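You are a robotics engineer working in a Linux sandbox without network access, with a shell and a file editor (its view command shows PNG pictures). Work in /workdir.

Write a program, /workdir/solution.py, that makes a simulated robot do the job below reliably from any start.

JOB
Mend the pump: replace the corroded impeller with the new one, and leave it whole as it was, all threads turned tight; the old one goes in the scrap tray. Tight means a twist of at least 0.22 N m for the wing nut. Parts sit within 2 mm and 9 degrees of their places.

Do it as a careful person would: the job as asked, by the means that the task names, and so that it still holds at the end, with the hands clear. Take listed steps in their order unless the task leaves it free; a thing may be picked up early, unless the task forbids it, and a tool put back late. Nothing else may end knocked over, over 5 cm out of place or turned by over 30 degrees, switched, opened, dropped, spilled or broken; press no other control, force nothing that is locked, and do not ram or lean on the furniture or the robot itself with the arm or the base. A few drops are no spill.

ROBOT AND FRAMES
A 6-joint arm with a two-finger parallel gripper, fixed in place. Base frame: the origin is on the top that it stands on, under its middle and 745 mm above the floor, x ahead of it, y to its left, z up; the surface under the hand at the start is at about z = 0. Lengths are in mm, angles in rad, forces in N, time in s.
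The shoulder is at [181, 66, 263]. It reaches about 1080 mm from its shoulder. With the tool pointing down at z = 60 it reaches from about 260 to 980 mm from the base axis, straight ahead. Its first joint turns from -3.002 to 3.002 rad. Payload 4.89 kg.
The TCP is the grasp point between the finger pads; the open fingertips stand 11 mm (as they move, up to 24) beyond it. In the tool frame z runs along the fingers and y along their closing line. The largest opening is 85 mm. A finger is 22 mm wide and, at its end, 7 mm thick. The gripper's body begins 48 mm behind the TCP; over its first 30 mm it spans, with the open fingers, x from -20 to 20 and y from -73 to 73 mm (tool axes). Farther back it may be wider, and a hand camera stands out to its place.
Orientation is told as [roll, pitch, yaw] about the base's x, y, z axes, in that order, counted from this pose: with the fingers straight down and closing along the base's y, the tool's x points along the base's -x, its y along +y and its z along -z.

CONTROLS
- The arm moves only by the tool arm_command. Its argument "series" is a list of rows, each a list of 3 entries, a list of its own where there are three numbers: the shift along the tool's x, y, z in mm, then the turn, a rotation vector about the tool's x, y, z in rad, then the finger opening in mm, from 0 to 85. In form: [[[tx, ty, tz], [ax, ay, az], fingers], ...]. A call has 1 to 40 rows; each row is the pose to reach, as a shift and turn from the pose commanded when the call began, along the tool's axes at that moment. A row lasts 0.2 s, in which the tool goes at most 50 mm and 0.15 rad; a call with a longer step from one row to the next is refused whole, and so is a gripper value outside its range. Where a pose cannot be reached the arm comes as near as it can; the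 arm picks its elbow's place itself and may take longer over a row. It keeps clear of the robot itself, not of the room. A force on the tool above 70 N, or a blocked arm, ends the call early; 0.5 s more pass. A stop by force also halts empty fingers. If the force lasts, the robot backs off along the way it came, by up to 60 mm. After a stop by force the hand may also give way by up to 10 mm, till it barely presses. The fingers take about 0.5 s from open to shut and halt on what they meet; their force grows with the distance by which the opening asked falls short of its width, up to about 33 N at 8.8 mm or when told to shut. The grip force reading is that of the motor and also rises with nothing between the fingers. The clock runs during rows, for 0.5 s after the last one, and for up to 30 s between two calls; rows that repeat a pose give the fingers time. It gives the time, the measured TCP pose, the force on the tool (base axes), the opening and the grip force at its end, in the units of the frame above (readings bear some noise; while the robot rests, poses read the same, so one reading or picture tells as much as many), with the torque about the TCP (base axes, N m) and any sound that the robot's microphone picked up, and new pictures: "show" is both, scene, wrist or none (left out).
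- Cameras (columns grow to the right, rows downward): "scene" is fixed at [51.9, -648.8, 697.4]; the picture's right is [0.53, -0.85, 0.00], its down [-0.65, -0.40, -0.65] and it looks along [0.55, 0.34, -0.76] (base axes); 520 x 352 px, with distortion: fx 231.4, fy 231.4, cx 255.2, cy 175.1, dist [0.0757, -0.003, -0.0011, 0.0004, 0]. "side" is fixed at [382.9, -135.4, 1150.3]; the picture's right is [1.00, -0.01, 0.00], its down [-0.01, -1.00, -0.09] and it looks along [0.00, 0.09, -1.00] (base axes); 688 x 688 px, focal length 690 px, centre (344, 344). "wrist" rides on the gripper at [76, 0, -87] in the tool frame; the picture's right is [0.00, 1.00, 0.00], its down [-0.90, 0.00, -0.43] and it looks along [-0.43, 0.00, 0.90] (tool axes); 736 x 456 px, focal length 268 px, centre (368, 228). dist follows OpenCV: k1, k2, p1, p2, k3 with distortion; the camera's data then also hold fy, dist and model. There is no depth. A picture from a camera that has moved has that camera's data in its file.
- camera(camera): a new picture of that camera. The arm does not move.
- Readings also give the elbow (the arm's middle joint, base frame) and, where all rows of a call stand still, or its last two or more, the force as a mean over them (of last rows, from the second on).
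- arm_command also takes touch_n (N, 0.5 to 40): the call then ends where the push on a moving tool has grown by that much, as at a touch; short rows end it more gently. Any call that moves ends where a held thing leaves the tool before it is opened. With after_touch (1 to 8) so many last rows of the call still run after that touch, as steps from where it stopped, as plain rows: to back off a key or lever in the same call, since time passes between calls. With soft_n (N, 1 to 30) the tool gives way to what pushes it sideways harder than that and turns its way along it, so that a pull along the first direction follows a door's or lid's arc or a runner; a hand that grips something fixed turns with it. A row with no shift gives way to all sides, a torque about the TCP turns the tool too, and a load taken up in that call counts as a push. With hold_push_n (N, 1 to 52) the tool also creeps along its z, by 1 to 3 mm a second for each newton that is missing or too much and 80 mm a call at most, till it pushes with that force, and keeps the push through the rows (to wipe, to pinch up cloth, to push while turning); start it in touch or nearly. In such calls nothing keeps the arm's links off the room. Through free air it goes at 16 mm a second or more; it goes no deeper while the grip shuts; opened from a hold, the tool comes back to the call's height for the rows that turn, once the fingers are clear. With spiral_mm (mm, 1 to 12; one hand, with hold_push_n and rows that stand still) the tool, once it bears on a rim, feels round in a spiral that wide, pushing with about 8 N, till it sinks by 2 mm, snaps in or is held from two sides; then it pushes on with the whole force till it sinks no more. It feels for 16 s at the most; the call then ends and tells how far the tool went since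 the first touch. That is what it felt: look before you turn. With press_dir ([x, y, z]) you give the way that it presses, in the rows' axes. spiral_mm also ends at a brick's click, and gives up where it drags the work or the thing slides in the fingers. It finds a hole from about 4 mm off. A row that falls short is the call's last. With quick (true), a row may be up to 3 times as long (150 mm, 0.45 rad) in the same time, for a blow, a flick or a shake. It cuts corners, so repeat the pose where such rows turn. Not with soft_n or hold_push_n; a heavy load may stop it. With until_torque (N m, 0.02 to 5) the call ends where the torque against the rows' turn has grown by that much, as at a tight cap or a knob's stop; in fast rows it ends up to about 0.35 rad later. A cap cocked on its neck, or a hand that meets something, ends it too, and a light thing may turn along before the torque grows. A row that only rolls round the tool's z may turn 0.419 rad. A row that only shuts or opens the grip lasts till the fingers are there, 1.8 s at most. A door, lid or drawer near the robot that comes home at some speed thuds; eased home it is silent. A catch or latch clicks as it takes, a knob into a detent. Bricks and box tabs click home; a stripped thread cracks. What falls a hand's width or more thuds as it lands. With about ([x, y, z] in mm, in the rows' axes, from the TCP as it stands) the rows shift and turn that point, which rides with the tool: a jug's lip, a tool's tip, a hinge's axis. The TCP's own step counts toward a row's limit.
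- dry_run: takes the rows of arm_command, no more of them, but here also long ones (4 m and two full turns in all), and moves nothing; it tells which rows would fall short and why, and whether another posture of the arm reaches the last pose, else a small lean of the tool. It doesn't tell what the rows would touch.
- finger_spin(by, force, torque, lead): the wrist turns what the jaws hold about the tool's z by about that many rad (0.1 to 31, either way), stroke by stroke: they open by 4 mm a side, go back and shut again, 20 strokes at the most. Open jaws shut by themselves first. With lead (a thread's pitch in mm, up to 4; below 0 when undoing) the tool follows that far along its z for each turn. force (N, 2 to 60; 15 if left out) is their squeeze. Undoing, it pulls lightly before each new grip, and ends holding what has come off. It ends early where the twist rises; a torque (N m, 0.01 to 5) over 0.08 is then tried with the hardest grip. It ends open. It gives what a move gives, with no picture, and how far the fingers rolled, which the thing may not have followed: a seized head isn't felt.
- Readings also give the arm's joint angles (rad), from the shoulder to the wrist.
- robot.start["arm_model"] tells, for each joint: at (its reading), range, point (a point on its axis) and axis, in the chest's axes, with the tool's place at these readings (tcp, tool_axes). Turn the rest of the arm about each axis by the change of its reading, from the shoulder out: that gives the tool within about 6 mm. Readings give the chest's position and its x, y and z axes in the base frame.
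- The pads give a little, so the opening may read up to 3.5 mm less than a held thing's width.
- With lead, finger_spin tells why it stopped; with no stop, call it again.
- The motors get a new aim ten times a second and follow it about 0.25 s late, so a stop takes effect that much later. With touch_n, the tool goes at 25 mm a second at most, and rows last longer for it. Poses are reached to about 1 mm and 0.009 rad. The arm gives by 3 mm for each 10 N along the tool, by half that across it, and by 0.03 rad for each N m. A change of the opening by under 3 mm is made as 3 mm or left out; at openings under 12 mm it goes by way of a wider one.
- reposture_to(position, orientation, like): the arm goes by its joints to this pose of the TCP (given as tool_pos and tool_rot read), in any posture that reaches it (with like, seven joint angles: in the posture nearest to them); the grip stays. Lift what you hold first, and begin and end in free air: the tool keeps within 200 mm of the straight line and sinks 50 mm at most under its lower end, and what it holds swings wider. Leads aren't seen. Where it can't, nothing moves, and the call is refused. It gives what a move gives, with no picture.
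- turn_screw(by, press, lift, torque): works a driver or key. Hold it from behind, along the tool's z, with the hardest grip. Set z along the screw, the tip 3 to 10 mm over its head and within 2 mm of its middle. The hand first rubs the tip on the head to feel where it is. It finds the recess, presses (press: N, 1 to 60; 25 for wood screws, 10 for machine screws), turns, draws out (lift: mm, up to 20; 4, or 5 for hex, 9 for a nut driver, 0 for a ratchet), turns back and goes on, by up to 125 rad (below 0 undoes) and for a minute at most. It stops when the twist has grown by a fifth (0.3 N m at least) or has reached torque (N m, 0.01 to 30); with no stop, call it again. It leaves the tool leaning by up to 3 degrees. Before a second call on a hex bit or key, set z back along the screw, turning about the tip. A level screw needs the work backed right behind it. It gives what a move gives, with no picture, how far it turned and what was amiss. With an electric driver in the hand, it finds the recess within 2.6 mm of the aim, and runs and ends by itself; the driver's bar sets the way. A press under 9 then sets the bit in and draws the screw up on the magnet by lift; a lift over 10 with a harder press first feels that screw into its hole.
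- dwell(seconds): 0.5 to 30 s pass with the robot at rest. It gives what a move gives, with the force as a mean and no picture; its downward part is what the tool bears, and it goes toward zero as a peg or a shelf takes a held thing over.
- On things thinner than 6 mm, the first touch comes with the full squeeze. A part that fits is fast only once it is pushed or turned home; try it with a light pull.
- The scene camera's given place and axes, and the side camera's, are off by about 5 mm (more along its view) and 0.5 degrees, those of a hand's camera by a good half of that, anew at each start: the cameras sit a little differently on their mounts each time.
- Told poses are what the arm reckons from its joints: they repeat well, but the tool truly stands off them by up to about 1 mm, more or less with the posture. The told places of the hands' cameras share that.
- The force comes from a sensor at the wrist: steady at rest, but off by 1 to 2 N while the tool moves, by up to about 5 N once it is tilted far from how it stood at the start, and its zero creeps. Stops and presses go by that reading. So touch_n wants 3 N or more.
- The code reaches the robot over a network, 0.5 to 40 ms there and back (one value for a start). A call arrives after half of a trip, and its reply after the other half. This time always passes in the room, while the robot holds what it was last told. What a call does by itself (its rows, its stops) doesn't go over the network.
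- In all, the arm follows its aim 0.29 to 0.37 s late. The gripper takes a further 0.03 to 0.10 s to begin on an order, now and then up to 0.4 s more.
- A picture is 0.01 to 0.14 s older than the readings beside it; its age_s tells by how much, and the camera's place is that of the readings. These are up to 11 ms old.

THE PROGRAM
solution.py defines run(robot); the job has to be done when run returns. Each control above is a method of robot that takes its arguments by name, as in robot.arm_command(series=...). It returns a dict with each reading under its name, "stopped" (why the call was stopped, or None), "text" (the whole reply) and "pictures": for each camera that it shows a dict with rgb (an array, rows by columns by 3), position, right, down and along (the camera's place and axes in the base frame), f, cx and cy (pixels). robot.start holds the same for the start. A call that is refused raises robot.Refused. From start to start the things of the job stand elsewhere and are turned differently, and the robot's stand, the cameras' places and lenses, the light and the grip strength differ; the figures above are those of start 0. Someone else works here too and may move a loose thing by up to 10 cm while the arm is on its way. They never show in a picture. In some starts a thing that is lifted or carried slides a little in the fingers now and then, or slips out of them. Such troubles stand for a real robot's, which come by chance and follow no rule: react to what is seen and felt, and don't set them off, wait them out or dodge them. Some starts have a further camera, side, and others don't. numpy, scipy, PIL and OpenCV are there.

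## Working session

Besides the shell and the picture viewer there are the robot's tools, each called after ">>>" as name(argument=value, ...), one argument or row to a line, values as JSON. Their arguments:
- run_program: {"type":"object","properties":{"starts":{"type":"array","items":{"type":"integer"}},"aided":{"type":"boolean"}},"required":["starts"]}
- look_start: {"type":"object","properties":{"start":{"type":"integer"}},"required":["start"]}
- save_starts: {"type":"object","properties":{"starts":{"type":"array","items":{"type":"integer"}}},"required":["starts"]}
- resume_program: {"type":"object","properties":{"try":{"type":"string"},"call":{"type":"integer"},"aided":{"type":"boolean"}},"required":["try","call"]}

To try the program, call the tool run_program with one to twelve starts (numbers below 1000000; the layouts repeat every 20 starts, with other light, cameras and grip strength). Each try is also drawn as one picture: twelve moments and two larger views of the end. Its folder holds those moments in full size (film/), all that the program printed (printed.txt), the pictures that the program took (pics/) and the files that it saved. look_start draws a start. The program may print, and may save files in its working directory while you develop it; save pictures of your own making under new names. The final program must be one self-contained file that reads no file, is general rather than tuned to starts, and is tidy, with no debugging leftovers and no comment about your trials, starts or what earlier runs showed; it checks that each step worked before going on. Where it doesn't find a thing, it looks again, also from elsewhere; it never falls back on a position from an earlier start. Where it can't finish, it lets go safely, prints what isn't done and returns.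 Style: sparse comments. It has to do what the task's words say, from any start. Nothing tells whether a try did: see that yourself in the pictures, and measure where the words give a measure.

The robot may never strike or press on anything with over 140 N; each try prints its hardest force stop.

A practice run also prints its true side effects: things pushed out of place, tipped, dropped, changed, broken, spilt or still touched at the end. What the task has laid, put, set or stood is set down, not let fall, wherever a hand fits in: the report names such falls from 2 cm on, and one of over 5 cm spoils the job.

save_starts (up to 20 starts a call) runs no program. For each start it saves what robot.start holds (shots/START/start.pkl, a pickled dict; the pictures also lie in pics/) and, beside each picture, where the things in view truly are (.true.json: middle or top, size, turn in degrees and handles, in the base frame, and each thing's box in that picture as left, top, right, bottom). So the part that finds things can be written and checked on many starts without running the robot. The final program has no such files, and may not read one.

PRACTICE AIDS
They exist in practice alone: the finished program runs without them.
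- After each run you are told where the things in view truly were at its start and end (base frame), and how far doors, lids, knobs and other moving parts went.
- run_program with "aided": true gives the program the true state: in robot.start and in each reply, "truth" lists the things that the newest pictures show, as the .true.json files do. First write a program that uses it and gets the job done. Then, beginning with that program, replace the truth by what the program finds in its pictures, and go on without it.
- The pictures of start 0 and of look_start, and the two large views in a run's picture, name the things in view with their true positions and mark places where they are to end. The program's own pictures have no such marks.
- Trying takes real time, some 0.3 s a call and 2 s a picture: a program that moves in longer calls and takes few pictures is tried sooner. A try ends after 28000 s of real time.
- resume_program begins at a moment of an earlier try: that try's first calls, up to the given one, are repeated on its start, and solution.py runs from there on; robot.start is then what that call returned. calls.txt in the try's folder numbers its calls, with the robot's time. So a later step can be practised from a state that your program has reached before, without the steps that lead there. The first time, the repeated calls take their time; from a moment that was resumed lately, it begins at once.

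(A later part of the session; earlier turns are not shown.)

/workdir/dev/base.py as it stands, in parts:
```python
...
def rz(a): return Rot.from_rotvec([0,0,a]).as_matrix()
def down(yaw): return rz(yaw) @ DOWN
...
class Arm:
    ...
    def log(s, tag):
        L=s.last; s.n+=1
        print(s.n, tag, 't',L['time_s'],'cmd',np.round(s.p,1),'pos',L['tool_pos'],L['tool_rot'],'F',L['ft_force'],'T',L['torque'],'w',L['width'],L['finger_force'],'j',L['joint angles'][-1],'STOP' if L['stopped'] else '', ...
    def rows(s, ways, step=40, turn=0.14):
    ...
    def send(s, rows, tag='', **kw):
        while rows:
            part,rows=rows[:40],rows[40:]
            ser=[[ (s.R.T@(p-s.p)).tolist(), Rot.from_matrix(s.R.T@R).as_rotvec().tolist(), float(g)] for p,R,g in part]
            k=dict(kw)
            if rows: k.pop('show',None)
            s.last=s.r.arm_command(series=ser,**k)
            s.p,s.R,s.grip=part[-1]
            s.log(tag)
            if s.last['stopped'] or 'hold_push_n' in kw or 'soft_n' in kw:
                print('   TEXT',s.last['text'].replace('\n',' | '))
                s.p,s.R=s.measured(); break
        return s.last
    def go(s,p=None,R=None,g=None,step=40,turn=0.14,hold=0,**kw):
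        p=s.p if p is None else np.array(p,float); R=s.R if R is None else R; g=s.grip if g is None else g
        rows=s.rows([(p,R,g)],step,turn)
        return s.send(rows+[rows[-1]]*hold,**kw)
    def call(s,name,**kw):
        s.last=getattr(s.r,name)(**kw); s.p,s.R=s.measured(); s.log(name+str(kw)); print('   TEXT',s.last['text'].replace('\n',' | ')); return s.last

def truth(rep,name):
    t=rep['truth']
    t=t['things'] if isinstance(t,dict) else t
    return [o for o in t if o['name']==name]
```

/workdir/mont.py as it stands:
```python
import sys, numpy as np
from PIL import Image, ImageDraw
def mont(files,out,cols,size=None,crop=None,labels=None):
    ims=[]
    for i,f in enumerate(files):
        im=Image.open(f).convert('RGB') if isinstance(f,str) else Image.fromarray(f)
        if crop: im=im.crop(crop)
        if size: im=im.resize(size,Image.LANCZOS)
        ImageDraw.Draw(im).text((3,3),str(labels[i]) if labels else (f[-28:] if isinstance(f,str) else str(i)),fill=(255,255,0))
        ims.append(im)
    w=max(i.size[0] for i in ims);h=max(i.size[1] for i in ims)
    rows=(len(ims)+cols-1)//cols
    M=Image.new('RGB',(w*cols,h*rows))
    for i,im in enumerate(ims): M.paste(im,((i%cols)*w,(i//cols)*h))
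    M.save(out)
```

View /workdir/v/a.png

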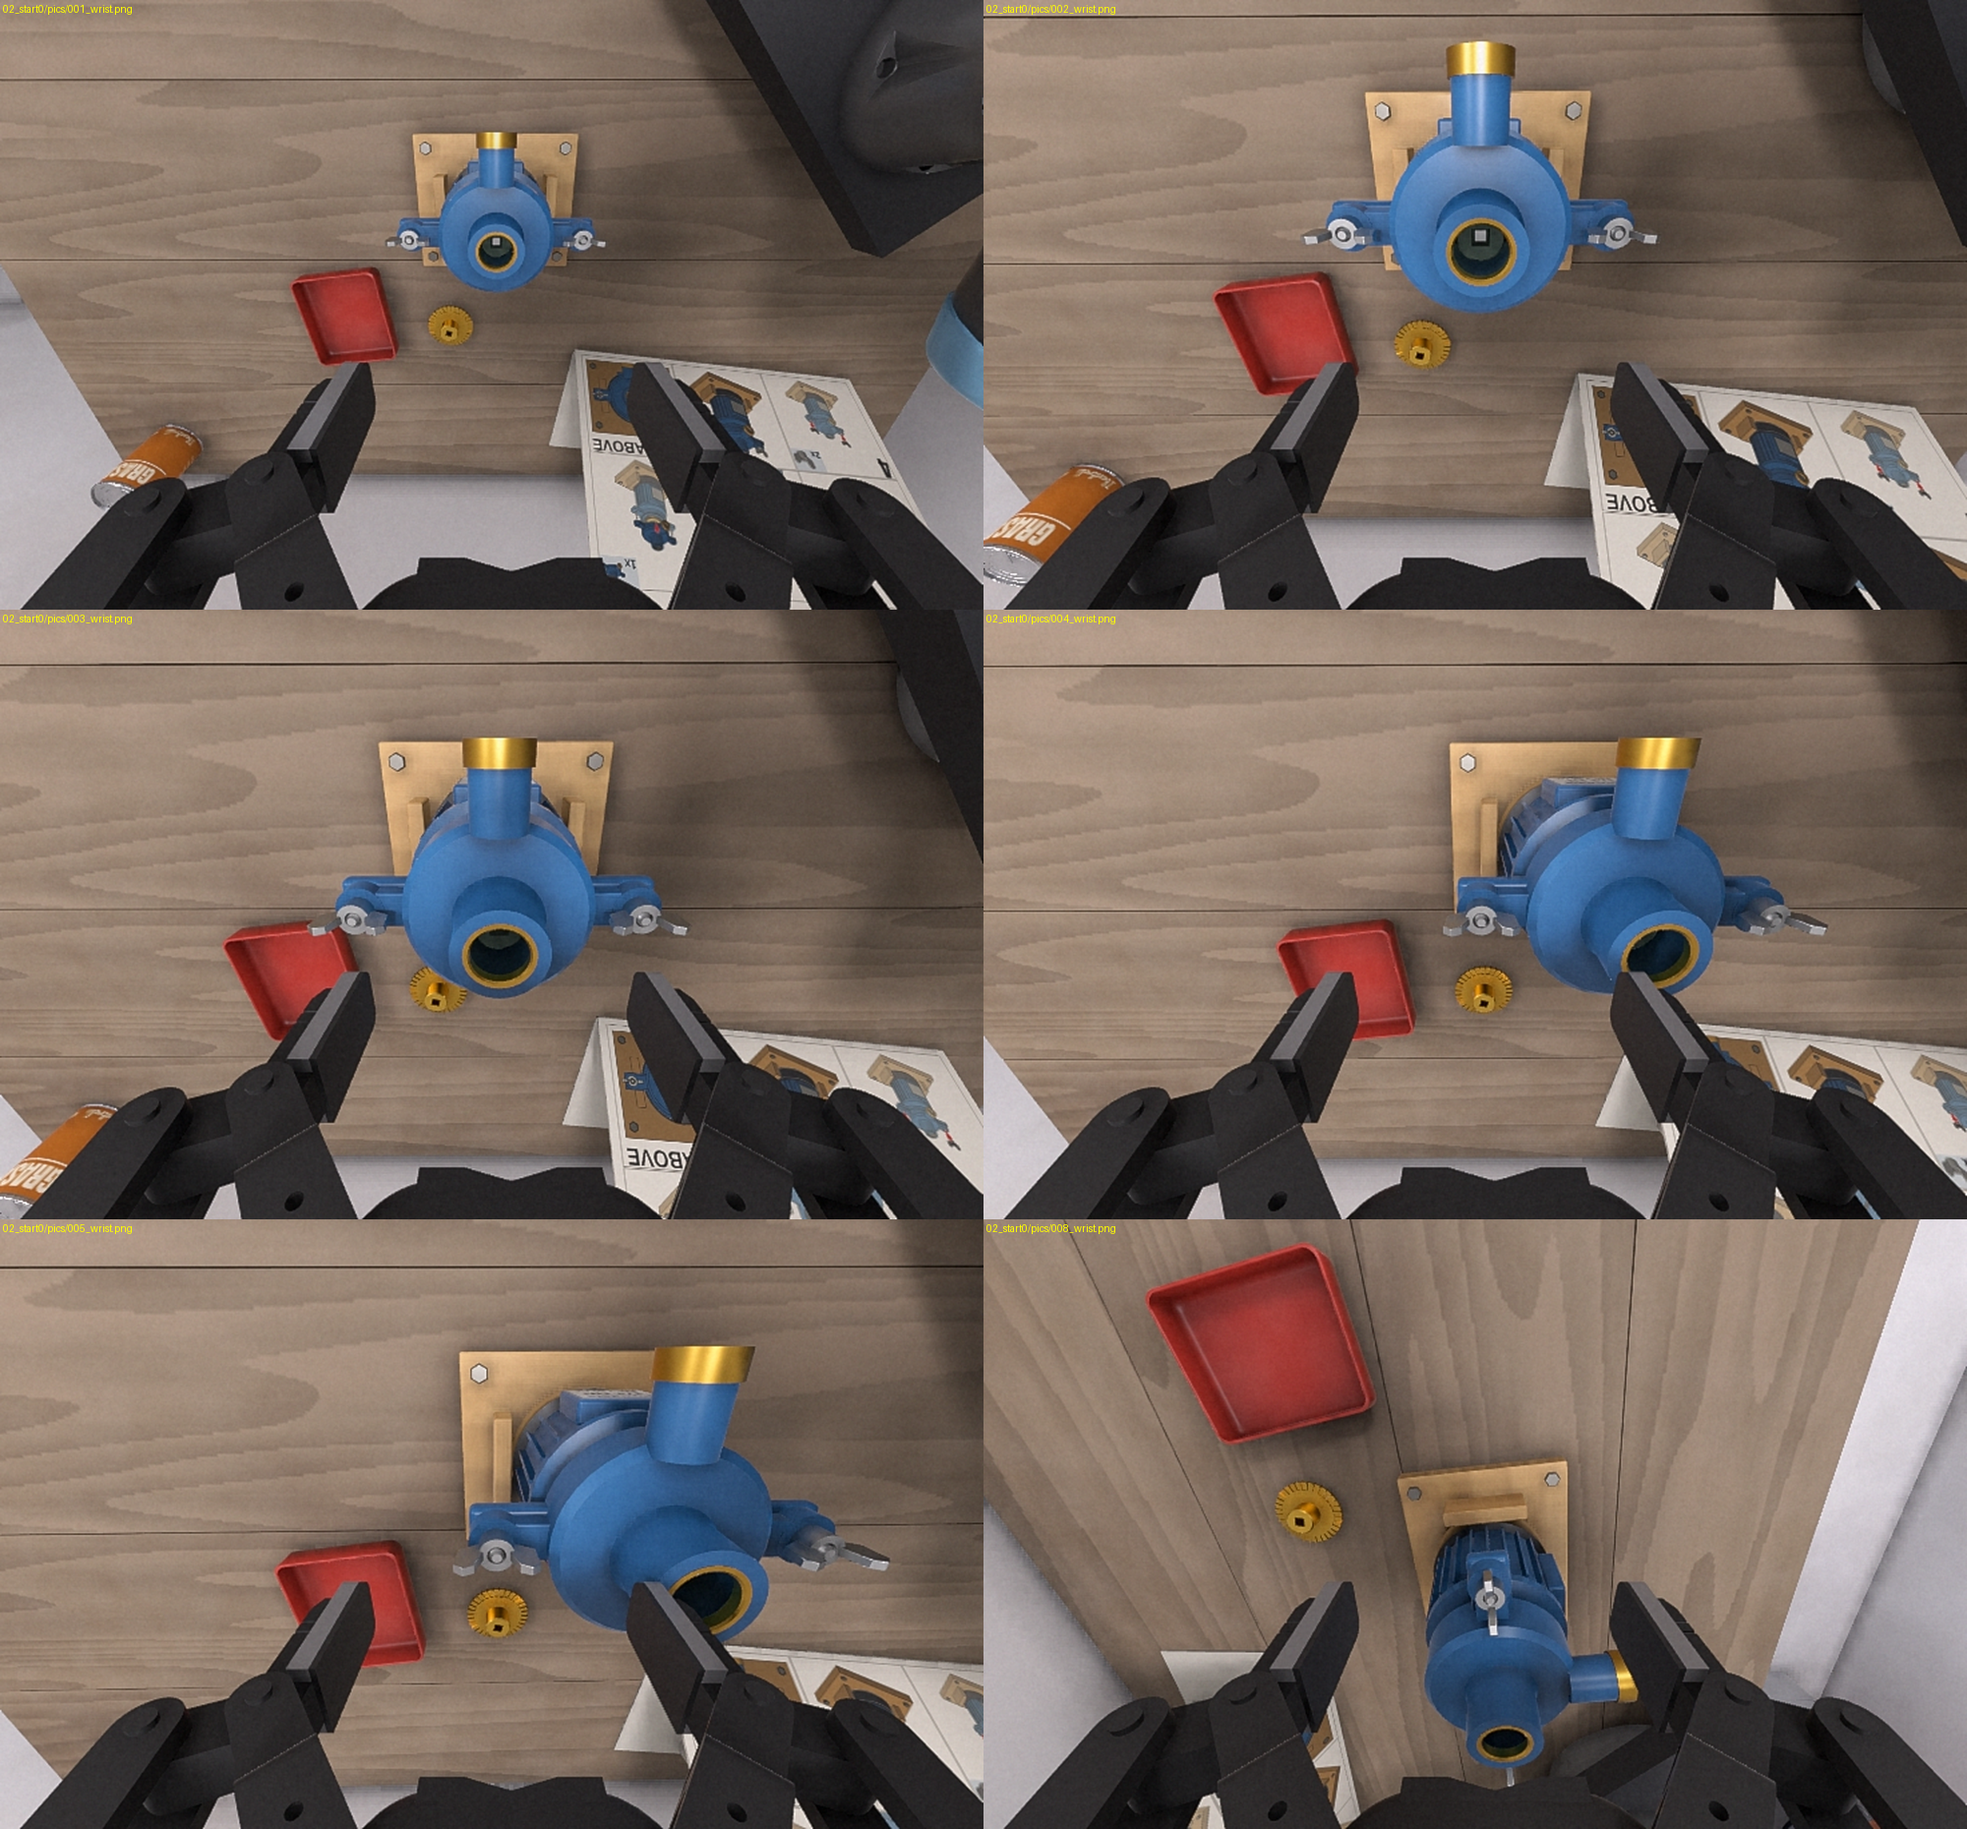

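View /workdir/v/b.png

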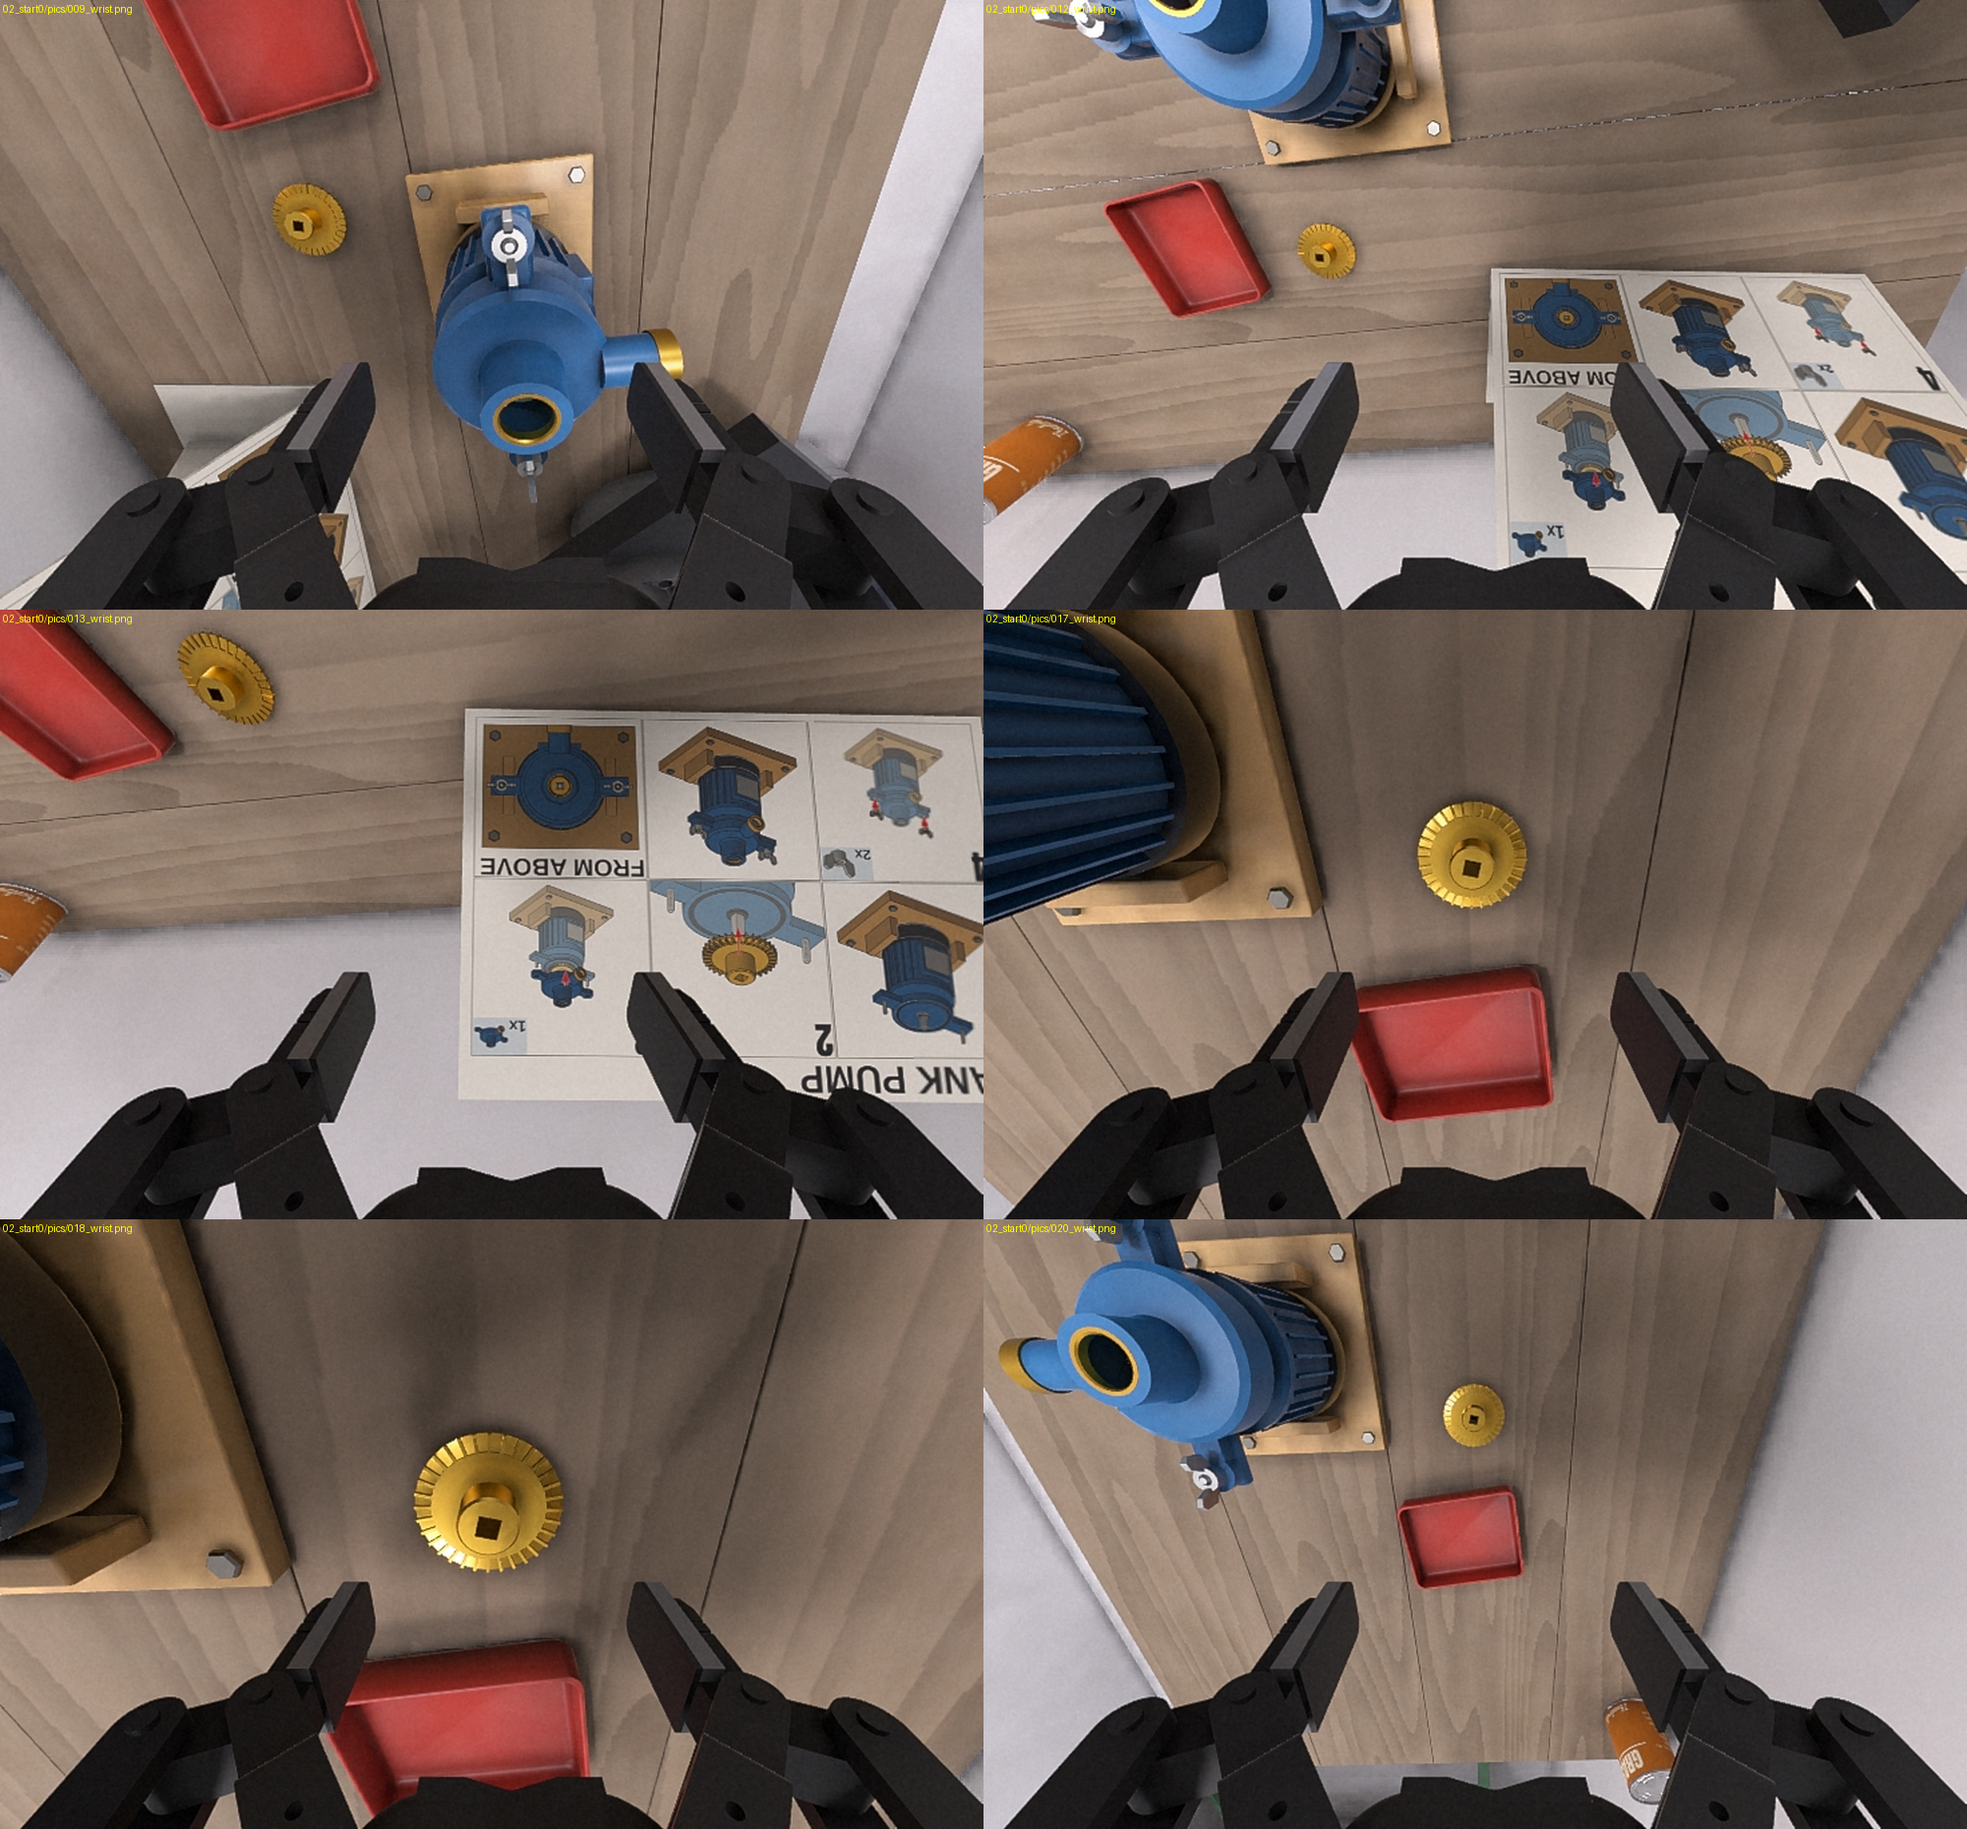

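```bash
cd /workdir; python3 - <<'E'
import re
s=open('dev/base.py').read()
s=s.replace("'text','stopped','truth')})","'text','stopped','truth',\"joints allow a turn about the tool's z of\")})")
s=s.replace("; print('   TEXT',s.last['text'].replace('\\n',' | ')); return s.last","; return s.last")
s=s.replace("                print('   TEXT',s.last['text'].replace('\\n',' | '))\n","")
s+='''
def tr(a,name):
    print('    TRUE',[(o['name'],o['centre'],o['yaw'],o['tilt']) for o in truth(a.last,name)])
Z=np.array([0,0,1.])
'''
open('dev/base.py','w').write(s)
E
cat > dev/e2.py <<'E'
def run(robot):
    a=Arm(robot)
    c=np.array([397.4,-168,0.]); 
    Y=math.radians(-45)
    u=rz(Y)@[1,0,0]; v=rz(Y)@[0,1,0]
    n=c+68*u
    a.go(n+Z*260,down(Y),g=24,show='wrist')
    a.go(n+Z*215,show='wrist')
    a.go(n+Z*194,touch_n=5,show='wrist')
    a.go(g=0,hold=3,show='wrist')
    tr(a,'wing nut')
    for i in range(4):
        a.call('finger_spin',by=-6.28,lead=-1.0,force=30)
        a.go(show='wrist')
        tr(a,'wing nut')
E
cat dev/base.py dev/e2.py > solution.py
```

```text
(no output)
```

>>> run_program(
  starts=[0],
  aided=true,
)

```text
start 0: the program ran to its end; ended at 199 s after 12 calls; force stops 0; side effects: tp nut is still touched; picture: runs/003_start0/film.png
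truly, at the start (base frame, mm): new impeller middle [560.0, -93.0, 13.0], turned 31.0 degrees; pump cover middle [387.0, -179.0, 176.0], turned -45.0 degrees; wing nut middle [349.0, -120.0, 171.0], turned -45.0 degrees; wing nut middle [445.0, -216.0, 171.0], turned -45.0 degrees; corroded impeller middle [397.0, -168.0, 165.0], turned -45.0 degrees; scrap tray inside top [643.0, -202.0, 4.0], turned 142.0 degrees
truly, at the end (base frame, mm): new impeller middle [560.0, -93.0, 13.0], turned 31.0 degrees; pump cover middle [387.0, -179.0, 176.0], turned -45.0 degrees; wing nut middle [349.0, -120.0, 171.0], turned -45.0 degrees; wing nut middle [445.0, -216.0, 171.0], turned -57.0 degrees; corroded impeller middle [397.0, -168.0, 165.0], turned -45.0 degrees; scrap tray inside top [643.0, -202.0, 4.0], turned 142.0 degrees; scrap tray middle [643.0, -202.0, 14.0], turned 142.0 degrees
.0, 'force': 30} t 47.4 cmd [ 445.2 -215.9  195. ] pos [445.2, -215.9, 195.0] [0.0, 0.004, -0.955] F [-0.1, -0.4, -0.4] T [0.02, -0.03, -0.03] w 32.8 0.1 j 0.136 STOP it turns too hard, or the strokes slip, at about 0.37 N m {'mean force': [-0.04, -0.4, -0.1], 'fingers rolled': -2.635, 'strokes': 5}
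6  t 48.6 cmd [ 445.2 -215.9  195. ] pos [445.2, -215.9, 195.1] [0.0, 0.004, -0.953] F [-0.7, 0.3, 1.4] T [-0.02, -0.05, 0.07] w 4.0 29.4 j 0.134   {'mean force': [-0.09, -0.38, 0.3]}
    TRUE [('wing nut', [349.0, -120.0, 171.0], -45.0, 0), ('wing nut', [445.0, -216.0, 171.0], -54.0, 0)]
7 finger_spin{'by': -6.28, 'lead': -1.0, 'force': 30} t 99.0 cmd [ 445.2 -215.5  196.2] pos [445.2, -215.5, 196.2] [-0.002, 0.005, -0.972] F [-0.1, -0.3, 0.1] T [0.01, -0.06, -0.04] w 32.8 0.1 j 0.154 STOP it turns too hard, or the strokes slip, at about 0.37 N m {'mean force': [-0.25, -0.28, 0.06], 'fingers rolled': -2.827, 'strokes': 6}
8  t 100.0 cmd [ 445.2 -215.5  196.2] pos [445.2, -215.5, 196.3] [-0.002, 0.003, -0.969] F [-0.5, -0.5, 0.0] T [0.02, -0.09, 0.06] w 4.0 29.5 j 0.15   {'mean force': [-0.34, -0.24, 0.45]}
    TRUE [('wing nut', [349.0, -120.0, 171.0], -45.0, 0), ('wing nut', [445.0, -216.0, 171.0], -55.0, 0)]
9 finger_spin{'by': -6.28, 'lead': -1.0, 'force': 30} t 147.7 cmd [ 445.3 -215.5  196.6] pos [445.3, -215.5, 196.6] [-0.005, 0.007, -0.992] F [-0.3, -0.6, 0.2] T [0.07, -0.07, -0.02] w 32.8 0.0 j 0.175 STOP it turns too hard, or the strokes slip, at about 0.37 N m {'mean force': [-0.36, -0.45, 0.11], 'fingers rolled': -2.827, 'strokes': 6}
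10  t 148.7 cmd [ 445.3 -215.5  196.6] pos [445.3, -215.5, 196.7] [-0.006, 0.007, -0.988] F [0.4, -1.3, -0.2] T [0.09, -0.03, 0.08] w 4.0 29.6 j 0.171   {'mean force': [-0.38, -0.43, 0.43]}
    TRUE [('wing nut', [349.0, -120.0, 171.0], -45.0, 0), ('wing nut', [445.0, -216.0, 171.0], -56.0, 0)]
11 finger_spin{'by': -6.28, 'lead': -1.0, 'force': 30} t 197.7 cmd [ 445.1 -215.4  197. ] pos [445.1, -215.4, 197.0] [-0.002, 0.005, -1.009] F [0.1, -0.3, -0.1] T [0.03, 0.0, -0.01] w 32.8 0.0 j 0.19 STOP it turns too hard, or the strokes slip, at about 0.39 N m {'mean force': [-0.04, -0.33, -0.17], 'fingers rolled': -2.827, 'strokes': 6}
12  t 198.9 cmd [ 445.1 -215.4  197. ] pos [445.1, -215.4, 197.1] [-0.002, 0.005, -1.006] F [-1.0, 0.4, 1.3] T [-0.06, -0.14, 0.1] w 4.0 29.7 j 0.187   {'mean force': [-0.17, -0.32, 0.16]}
    TRUE [('wing nut', [349.0, -120.0, 171.0], -45.0, 0), ('wing nut', [445.0, -216.0, 171.0], -57.0, 0)]
```

```bash
cd /workdir; head -7 runs/003_start0/printed.txt; python3 -c "
from mont import *
import glob
f=sorted(glob.glob('runs/003_start0/pics/*wrist.png'))
mont(f[1:7],'v/a.png',3,(520,520),crop=(238,100,498,360))
"
```

```text
1  t 1.8 cmd [ 445.5 -216.1  260. ] pos [445.6, -215.7, 260.4] [-0.002, 0.004, -0.789] F [-0.4, -0.7, 0.1] T [0.08, -0.09, -0.01] w 23.9 0.1 j -0.028   {}
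2  t 2.9 cmd [ 445.5 -216.1  215. ] pos [445.4, -216.0, 215.1] [0.002, 0.005, -0.787] F [0.0, 0.0, 0.2] T [-0.05, -0.01, -0.02] w 23.9 0.1 j -0.033   {}
3  t 4.3 cmd [ 445.5 -216.1  194. ] pos [445.8, -216.4, 194.3] [0.002, 0.005, -0.787] F [-0.1, -0.6, 0.5] T [0.07, -0.03, -0.03] w 23.9 0.0 j -0.033   {}
4  t 5.9 cmd [ 445.5 -216.1  194. ] pos [445.3, -216.0, 194.8] [0.002, 0.005, -0.787] F [-0.7, 0.2, 2.1] T [-0.01, -0.09, -0.01] w 4.0 30.0 j -0.033   {'mean force': [-0.46, 0.02, 1.99]}
    TRUE [('wing nut', [349.0, -120.0, 171.0], -45.0, 0), ('wing nut', [445.0, -216.0, 171.0], -45.0, 0)]
5 finger_spin{'by': -6.28, 'lead': -1.0, 'force': 30} t 47.4 cmd [ 445.2 -215.9  195. ] pos [445.2, -215.9, 195.0] [0.0, 0.004, -0.955] F [-0.1, -0.4, -0.4] T [0.02, -0.03, -0.03] w 32.8 0.1 j 0.136 STOP it turns too hard, or the strokes slip, at about 0.37 N m {'mean force': [-0.04, -0.4, -0.1], 'fingers rolled': -2.635, 'strokes': 5}
6  t 48.6 cmd [ 445.2 -215.9  195. ] pos [445.2, -215.9, 195.1] [0.0, 0.004, -0.953] F [-0.7, 0.3, 1.4] T [-0.02, -0.05, 0.07] w 4.0 29.4 j 0.134   {'mean force': [-0.09, -0.38, 0.3]}
```

View /workdir/v/a.png

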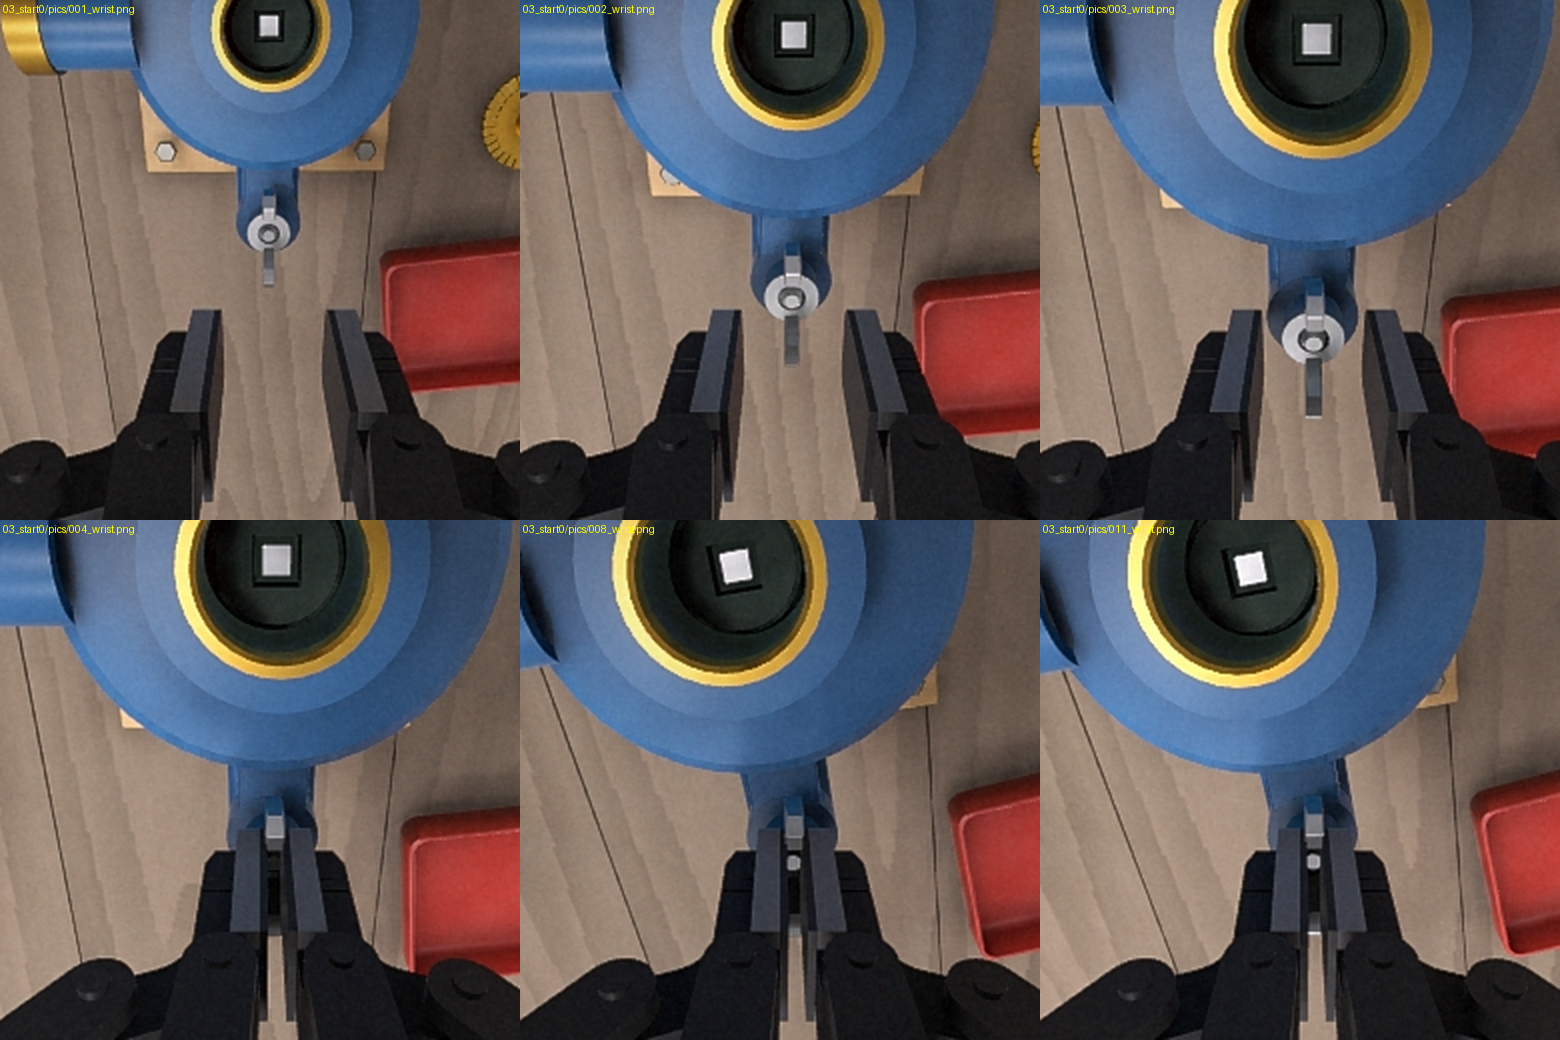

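```bash
cd /workdir; cat > dev/e2.py <<'E'
def run(robot):
    a=Arm(robot)
    c=np.array([397.4,-168,0.]); 
    Y=math.radians(-45)
    u=rz(Y)@[1,0,0]; v=rz(Y)@[0,1,0]
    n=c+68*u
    a.go(n+Z*260,down(Y),g=24)
    a.go(n+Z*215)
    a.go(n+Z*194,touch_n=5)
    a.go(g=0,hold=3,show='wrist')
    tr(a,'wing nut')
    for d in [0.05,0.1,0.15,0.2,0.3,0.4,0.6,0.9,1.3,1.8,2.4]:
        a.go(R=down(Y+d),hold=2,show='wrist' if d in (.2,.4,.9,2.4) else 'none')
        tr(a,'wing nut')
E
cat dev/base.py dev/e2.py > solution.py
```

```text
(no output)
```

>>> run_program(
  starts=[0],
  aided=true,
)

```text
start 0: the program ran to its end; ended at 22 s after 15 calls; force stops 0; side effects: tp nut is still touched; picture: runs/004_start0/film.png
truly, at the start (base frame, mm): new impeller middle [560.0, -93.0, 13.0], turned 31.0 degrees; pump cover middle [387.0, -179.0, 176.0], turned -45.0 degrees; wing nut middle [349.0, -120.0, 171.0], turned -45.0 degrees; wing nut middle [445.0, -216.0, 171.0], turned -45.0 degrees; corroded impeller middle [397.0, -168.0, 165.0], turned -45.0 degrees; scrap tray inside top [643.0, -202.0, 4.0], turned 142.0 degrees
truly, at the end (base frame, mm): new impeller middle [560.0, -93.0, 13.0], turned 31.0 degrees; pump cover middle [387.0, -179.0, 176.0], turned -45.0 degrees; wing nut middle [349.0, -120.0, 171.0], turned -45.0 degrees; wing nut middle [445.0, -216.0, 171.0], turned 92.0 degrees; corroded impeller middle [397.0, -168.0, 165.0], turned -45.0 degrees; scrap tray inside top [643.0, -202.0, 4.0], turned 142.0 degrees; scrap tray middle [643.0, -202.0, 14.0], turned 142.0 degrees
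7] w 4.0 29.4 j -0.18   {'mean force': [-0.31, 0.03, 3.02]}
    TRUE [('wing nut', [349.0, -120.0, 171.0], -45.0, 0), ('wing nut', [445.0, -216.0, 171.0], -37.0, 0)]
8  t 10.7 cmd [ 445.5 -216.1  194. ] pos [445.5, -216.0, 195.3] [0.0, -0.003, -0.586] F [-0.2, 0.2, 2.9] T [0.02, 0.01, -0.09] w 4.0 29.2 j -0.232   {'mean force': [-0.46, -0.02, 2.95]}
    TRUE [('wing nut', [349.0, -120.0, 171.0], -45.0, 0), ('wing nut', [445.0, -216.0, 171.0], -34.0, 0)]
9  t 11.9 cmd [ 445.5 -216.1  194. ] pos [445.5, -216.0, 195.3] [0.0, -0.004, -0.49] F [-0.6, -0.2, 3.4] T [0.06, -0.04, -0.06] w 4.0 29.6 j -0.328   {'mean force': [-0.57, -0.06, 3.07]}
    TRUE [('wing nut', [349.0, -120.0, 171.0], -45.0, 0), ('wing nut', [445.0, -216.0, 171.0], -28.0, 0)]
10  t 13.1 cmd [ 445.5 -216.1  194. ] pos [445.6, -216.0, 195.3] [0.0, -0.003, -0.389] F [-0.2, 0.0, 2.5] T [0.04, 0.02, -0.06] w 4.0 29.0 j -0.429   {'mean force': [-0.3, -0.18, 2.73]}
    TRUE [('wing nut', [349.0, -120.0, 171.0], -45.0, 0), ('wing nut', [445.0, -216.0, 171.0], -23.0, 0)]
11  t 14.6 cmd [ 445.5 -216.1  194. ] pos [445.6, -215.9, 195.3] [0.0, -0.004, -0.189] F [-0.6, 0.2, 2.9] T [0.04, -0.01, -0.06] w 4.0 29.5 j -0.632   {'mean force': [-0.47, 0.02, 2.95]}
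    TRUE [('wing nut', [349.0, -120.0, 171.0], -45.0, 0), ('wing nut', [445.0, -216.0, 171.0], -11.0, 0)]
12  t 16.1 cmd [ 445.5 -216.1  194. ] pos [445.6, -215.7, 195.4] [0.0, -0.004, 0.115] F [-0.5, 0.3, 2.6] T [0.02, -0.02, -0.05] w 4.0 29.2 j -0.935   {'mean force': [-0.33, 0.38, 2.89]}
    TRUE [('wing nut', [349.0, -120.0, 171.0], -45.0, 0), ('wing nut', [445.0, -216.0, 171.0], 6.0, 0)]
13  t 17.8 cmd [ 445.5 -216.1  194. ] pos [445.5, -215.6, 195.4] [0.0, -0.003, 0.513] F [-0.4, -0.3, 2.9] T [0.1, -0.02, -0.07] w 4.0 29.1 j -1.333   {'mean force': [-0.33, 0.01, 2.91]}
    TRUE [('wing nut', [349.0, -120.0, 171.0], -45.0, 0), ('wing nut', [445.0, -216.0, 171.0], 29.0, 0)]
14  t 19.6 cmd [ 445.5 -216.1  194. ] pos [445.4, -215.5, 195.5] [0.0, -0.003, 1.012] F [-0.5, 0.1, 3.0] T [0.02, -0.03, -0.05] w 4.0 29.0 j -1.833   {'mean force': [-0.54, -0.05, 3.15]}
    TRUE [('wing nut', [349.0, -120.0, 171.0], -45.0, 0), ('wing nut', [445.0, -216.0, 171.0], 58.0, 0)]
15  t 21.6 cmd [ 445.5 -216.1  194. ] pos [445.5, -215.4, 195.3] [0.002, -0.005, 1.614] F [-2.3, 3.0, 3.9] T [0.07, 0.0, -0.04] w 4.0 29.3 j -2.433   {'mean force': [-2.42, 2.64, 3.77]}
    TRUE [('wing nut', [349.0, -120.0, 171.0], -45.0, 0), ('wing nut', [445.0, -216.0, 171.0], 92.0, 0)]
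```

```bash
cd /workdir; head -12 runs/004_start0/printed.txt
```

```text
1  t 1.8 cmd [ 445.5 -216.1  260. ] pos [445.6, -215.7, 260.4] [-0.002, 0.004, -0.789] F [-0.4, -0.7, 0.1] T [0.08, -0.09, -0.01] w 23.9 0.1 j -0.028   {}
2  t 2.8 cmd [ 445.5 -216.1  215. ] pos [445.3, -216.1, 215.0] [0.002, 0.005, -0.787] F [0.1, -0.3, 0.5] T [0.0, 0.01, -0.02] w 23.9 0.1 j -0.033   {}
3  t 4.3 cmd [ 445.5 -216.1  194. ] pos [445.5, -216.0, 193.8] [0.002, 0.005, -0.787] F [0.2, -0.4, 0.3] T [0.04, 0.0, -0.03] w 23.9 0.1 j -0.033   {}
4  t 5.9 cmd [ 445.5 -216.1  194. ] pos [445.5, -216.0, 195.2] [-0.001, -0.003, -0.785] F [0.7, -0.6, 3.3] T [0.09, 0.02, 0.02] w 4.0 29.3 j -0.031   {'mean force': [0.56, -0.44, 3.18]}
    TRUE [('wing nut', [349.0, -120.0, 171.0], -45.0, 0), ('wing nut', [445.0, -216.0, 171.0], -45.0, 0)]
5  t 7.1 cmd [ 445.5 -216.1  194. ] pos [445.5, -216.1, 195.2] [0.0, -0.002, -0.74] F [-0.2, 0.0, 2.9] T [0.05, 0.0, -0.08] w 4.0 29.5 j -0.079   {'mean force': [-0.29, 0.17, 2.89]}
    TRUE [('wing nut', [349.0, -120.0, 171.0], -45.0, 0), ('wing nut', [445.0, -216.0, 171.0], -43.0, 0)]
6  t 8.3 cmd [ 445.5 -216.1  194. ] pos [445.5, -216.0, 195.2] [0.0, -0.004, -0.686] F [-0.4, -0.2, 3.1] T [0.08, 0.01, -0.07] w 4.0 29.3 j -0.134   {'mean force': [-0.31, -0.02, 3.06]}
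    TRUE [('wing nut', [349.0, -120.0, 171.0], -45.0, 0), ('wing nut', [445.0, -216.0, 171.0], -40.0, 0)]
7  t 9.5 cmd [ 445.5 -216.1  194. ] pos [445.5, -216.0, 195.3] [0.0, -0.004, -0.639] F [-0.4, 0.0, 2.9] T [0.05, -0.02, -0.07] w 4.0 29.4 j -0.18   {'mean force': [-0.31, 0.03, 3.02]}
    TRUE [('wing nut', [349.0, -120.0, 171.0], -45.0, 0), ('wing nut', [445.0, -216.0, 171.0], -37.0, 0)]
8  t 10.7 cmd [ 445.5 -216.1  194. ] pos [445.5, -216.0, 195.3] [0.0, -0.003, -0.586] F [-0.2, 0.2, 2.9] T [0.02, 0.01, -0.09] w 4.0 29.2 j -0.232   {'mean force': [-0.46, -0.02, 2.95]}
```

```bash
cd /workdir; cat > dev/e2.py <<'E'
def roll(a,p,y0,y1,g,step=0.4):
    n=math.ceil(abs(y1-y0)/step)
    return [(p,down(y0+(y1-y0)*i/n),g) for i in range(1,n+1)]
def run(robot):
    a=Arm(robot)
    c=np.array([397.4,-168,0.]); 
    Y=math.radians(-45)
    u=rz(Y)@[1,0,0]; v=rz(Y)@[0,1,0]
    n=c+68*u
    Y0=Y-math.pi/2
    a.go(n+Z*260,down(Y),g=20)
    a.go(n+Z*215)
    z=196
    a.go(n+Z*z,touch_n=5)
    a.go(g=0,hold=3)
    a.send(roll(a,a.p,Y,Y+math.pi/2,0))
    tr(a,'wing nut')
    for i in range(14):
        p=n+Z*z
        rows=[(p,a.R,16)]*2+[(p+Z*16,a.R,16)]*2+roll(a,p+Z*16,Y0+math.pi,Y0,16)+[(p+Z*16,down(Y0),16)]+[(p,down(Y0),16)]*2+[(p,down(Y0),0)]*3
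        a.send(rows,tag='regrip')
        a.send(roll(a,p,Y0,Y0+math.pi,0),tag='turn')
        a.go(p+Z*3,hold=2,tag='pull',show='wrist')
        tr(a,'wing nut')
        zz=max(o['centre'][2] for o in truth(a.last,'wing nut'))
        if a.last['mean force'][2]>-2: break
        a.go(p)
        z=196+zz-171
    a.go(p+Z*30,hold=2,tag='pull',show='wrist')
    tr(a,'wing nut')
E
cat dev/base.py dev/e2.py > solution.py
```

```text
(no output)
```

>>> run_program(
  starts=[0],
  aided=true,
)

```text
start 0: the program ran to its end; ended at 117 s after 53 calls; force stops 0; side effects: tp nut is still touched; picture: runs/005_start0/film.png
truly, at the start (base frame, mm): new impeller middle [560.0, -93.0, 13.0], turned 31.0 degrees; pump cover middle [387.0, -179.0, 176.0], turned -45.0 degrees; wing nut middle [349.0, -120.0, 171.0], turned -45.0 degrees; wing nut middle [445.0, -216.0, 171.0], turned -45.0 degrees; corroded impeller middle [397.0, -168.0, 165.0], turned -45.0 degrees; scrap tray inside top [643.0, -202.0, 4.0], turned 142.0 degrees
truly, at the end (base frame, mm): new impeller middle [560.0, -93.0, 13.0], turned 31.0 degrees; pump cover middle [387.0, -179.0, 176.0], turned -45.0 degrees; wing nut middle [349.0, -120.0, 171.0], turned -45.0 degrees; wing nut middle [446.0, -216.0, 207.0], turned 45.0 degrees; corroded impeller middle [397.0, -168.0, 165.0], turned -45.0 degrees; scrap tray inside top [643.0, -202.0, 4.0], turned 142.0 degrees; scrap tray middle [643.0, -202.0, 14.0], turned 142.0 degrees
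6.1, 201.3] [-0.005, -0.004, -2.362] F [-0.4, 0.3, 0.5] T [0.05, -0.02, 0.02] w 4.0 28.9 j 1.543   {'mean force': [-0.14, 0.04, 0.26]}
43 turn t 95.5 cmd [ 445.5 -216.1  201. ] pos [445.7, -215.8, 201.8] [0.002, -0.004, 0.789] F [-1.2, 0.5, 2.7] T [0.04, -0.03, -0.05] w 4.0 29.3 j -1.609   {}
44 pull t 96.7 cmd [ 445.5 -216.1  204. ] pos [445.6, -215.8, 202.0] [0.001, -0.003, 0.784] F [0.2, -1.1, -6.1] T [0.07, -0.07, 0.01] w 4.0 29.9 j -1.606   {'mean force': [0.25, -1.26, -5.75]}
    TRUE [('wing nut', [349.0, -120.0, 171.0], -45.0, 0), ('wing nut', [445.0, -216.0, 176.0], 45.0, 0)]
45  t 97.5 cmd [ 445.5 -216.1  201. ] pos [445.6, -215.8, 201.9] [0.001, -0.003, 0.784] F [-1.0, 0.4, 2.2] T [0.09, -0.01, 0.0] w 4.0 29.0 j -1.604   {}
46 regrip t 102.8 cmd [ 445.5 -216.1  201. ] pos [445.4, -215.8, 201.0] [0.0, 0.0, -2.358] F [-1.7, 1.0, 0.2] T [0.04, -0.03, 0.0] w 4.0 29.4 j 1.538   {'mean force': [-0.78, 0.31, 0.19]}
47 turn t 105.2 cmd [ 445.5 -216.1  201. ] pos [445.4, -215.9, 201.5] [0.004, 0.0, 0.787] F [-1.1, 0.2, 2.3] T [0.03, -0.09, -0.06] w 4.0 28.8 j -1.606   {}
48 pull t 106.4 cmd [ 445.5 -216.1  204. ] pos [445.4, -215.9, 201.5] [0.003, 0.0, 0.785] F [0.3, -0.6, -6.3] T [-0.03, -0.04, 0.01] w 4.0 30.0 j -1.606   {'mean force': [0.45, -0.96, -5.59]}
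    TRUE [('wing nut', [349.0, -120.0, 171.0], -45.0, 0), ('wing nut', [445.0, -216.0, 177.0], -135.0, 0)]
49  t 107.2 cmd [ 445.5 -216.1  201. ] pos [445.4, -215.9, 201.5] [0.003, 0.0, 0.785] F [-1.0, 0.8, 2.1] T [0.01, -0.02, 0.0] w 4.0 29.6 j -1.606   {}
50 regrip t 112.0 cmd [ 445.5 -216.1  202. ] pos [445.5, -215.9, 202.2] [-0.003, -0.002, -2.354] F [-0.1, -0.3, 0.0] T [0.03, -0.04, -0.01] w 4.0 29.1 j 1.536   {'mean force': [0.11, -0.54, 0.15]}
51 turn t 114.2 cmd [ 445.5 -216.1  202. ] pos [445.5, -215.9, 202.4] [0.002, -0.004, 0.786] F [-0.1, -0.7, 0.2] T [0.06, -0.03, -0.02] w 4.0 29.3 j -1.606   {}
52 pull t 115.3 cmd [ 445.5 -216.1  205. ] pos [445.2, -215.9, 204.3] [0.002, -0.003, 0.784] F [-0.3, -0.4, -0.2] T [0.01, -0.04, -0.02] w 4.0 29.2 j -1.604   {'mean force': [-0.21, -0.5, -0.06]}
    TRUE [('wing nut', [349.0, -120.0, 171.0], -45.0, 0), ('wing nut', [445.0, -216.0, 179.0], 45.0, 0)]
53 pull t 116.6 cmd [ 445.5 -216.1  232. ] pos [445.6, -216.0, 231.9] [0.002, -0.003, 0.784] F [-0.2, -0.2, -0.1] T [0.01, -0.04, -0.04] w 4.0 29.1 j -1.604   {'mean force': [-0.28, -0.08, 0.07]}
    TRUE [('wing nut', [349.0, -120.0, 171.0], -45.0, 0), ('wing nut', [446.0, -216.0, 207.0], 45.0, 0)]
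```

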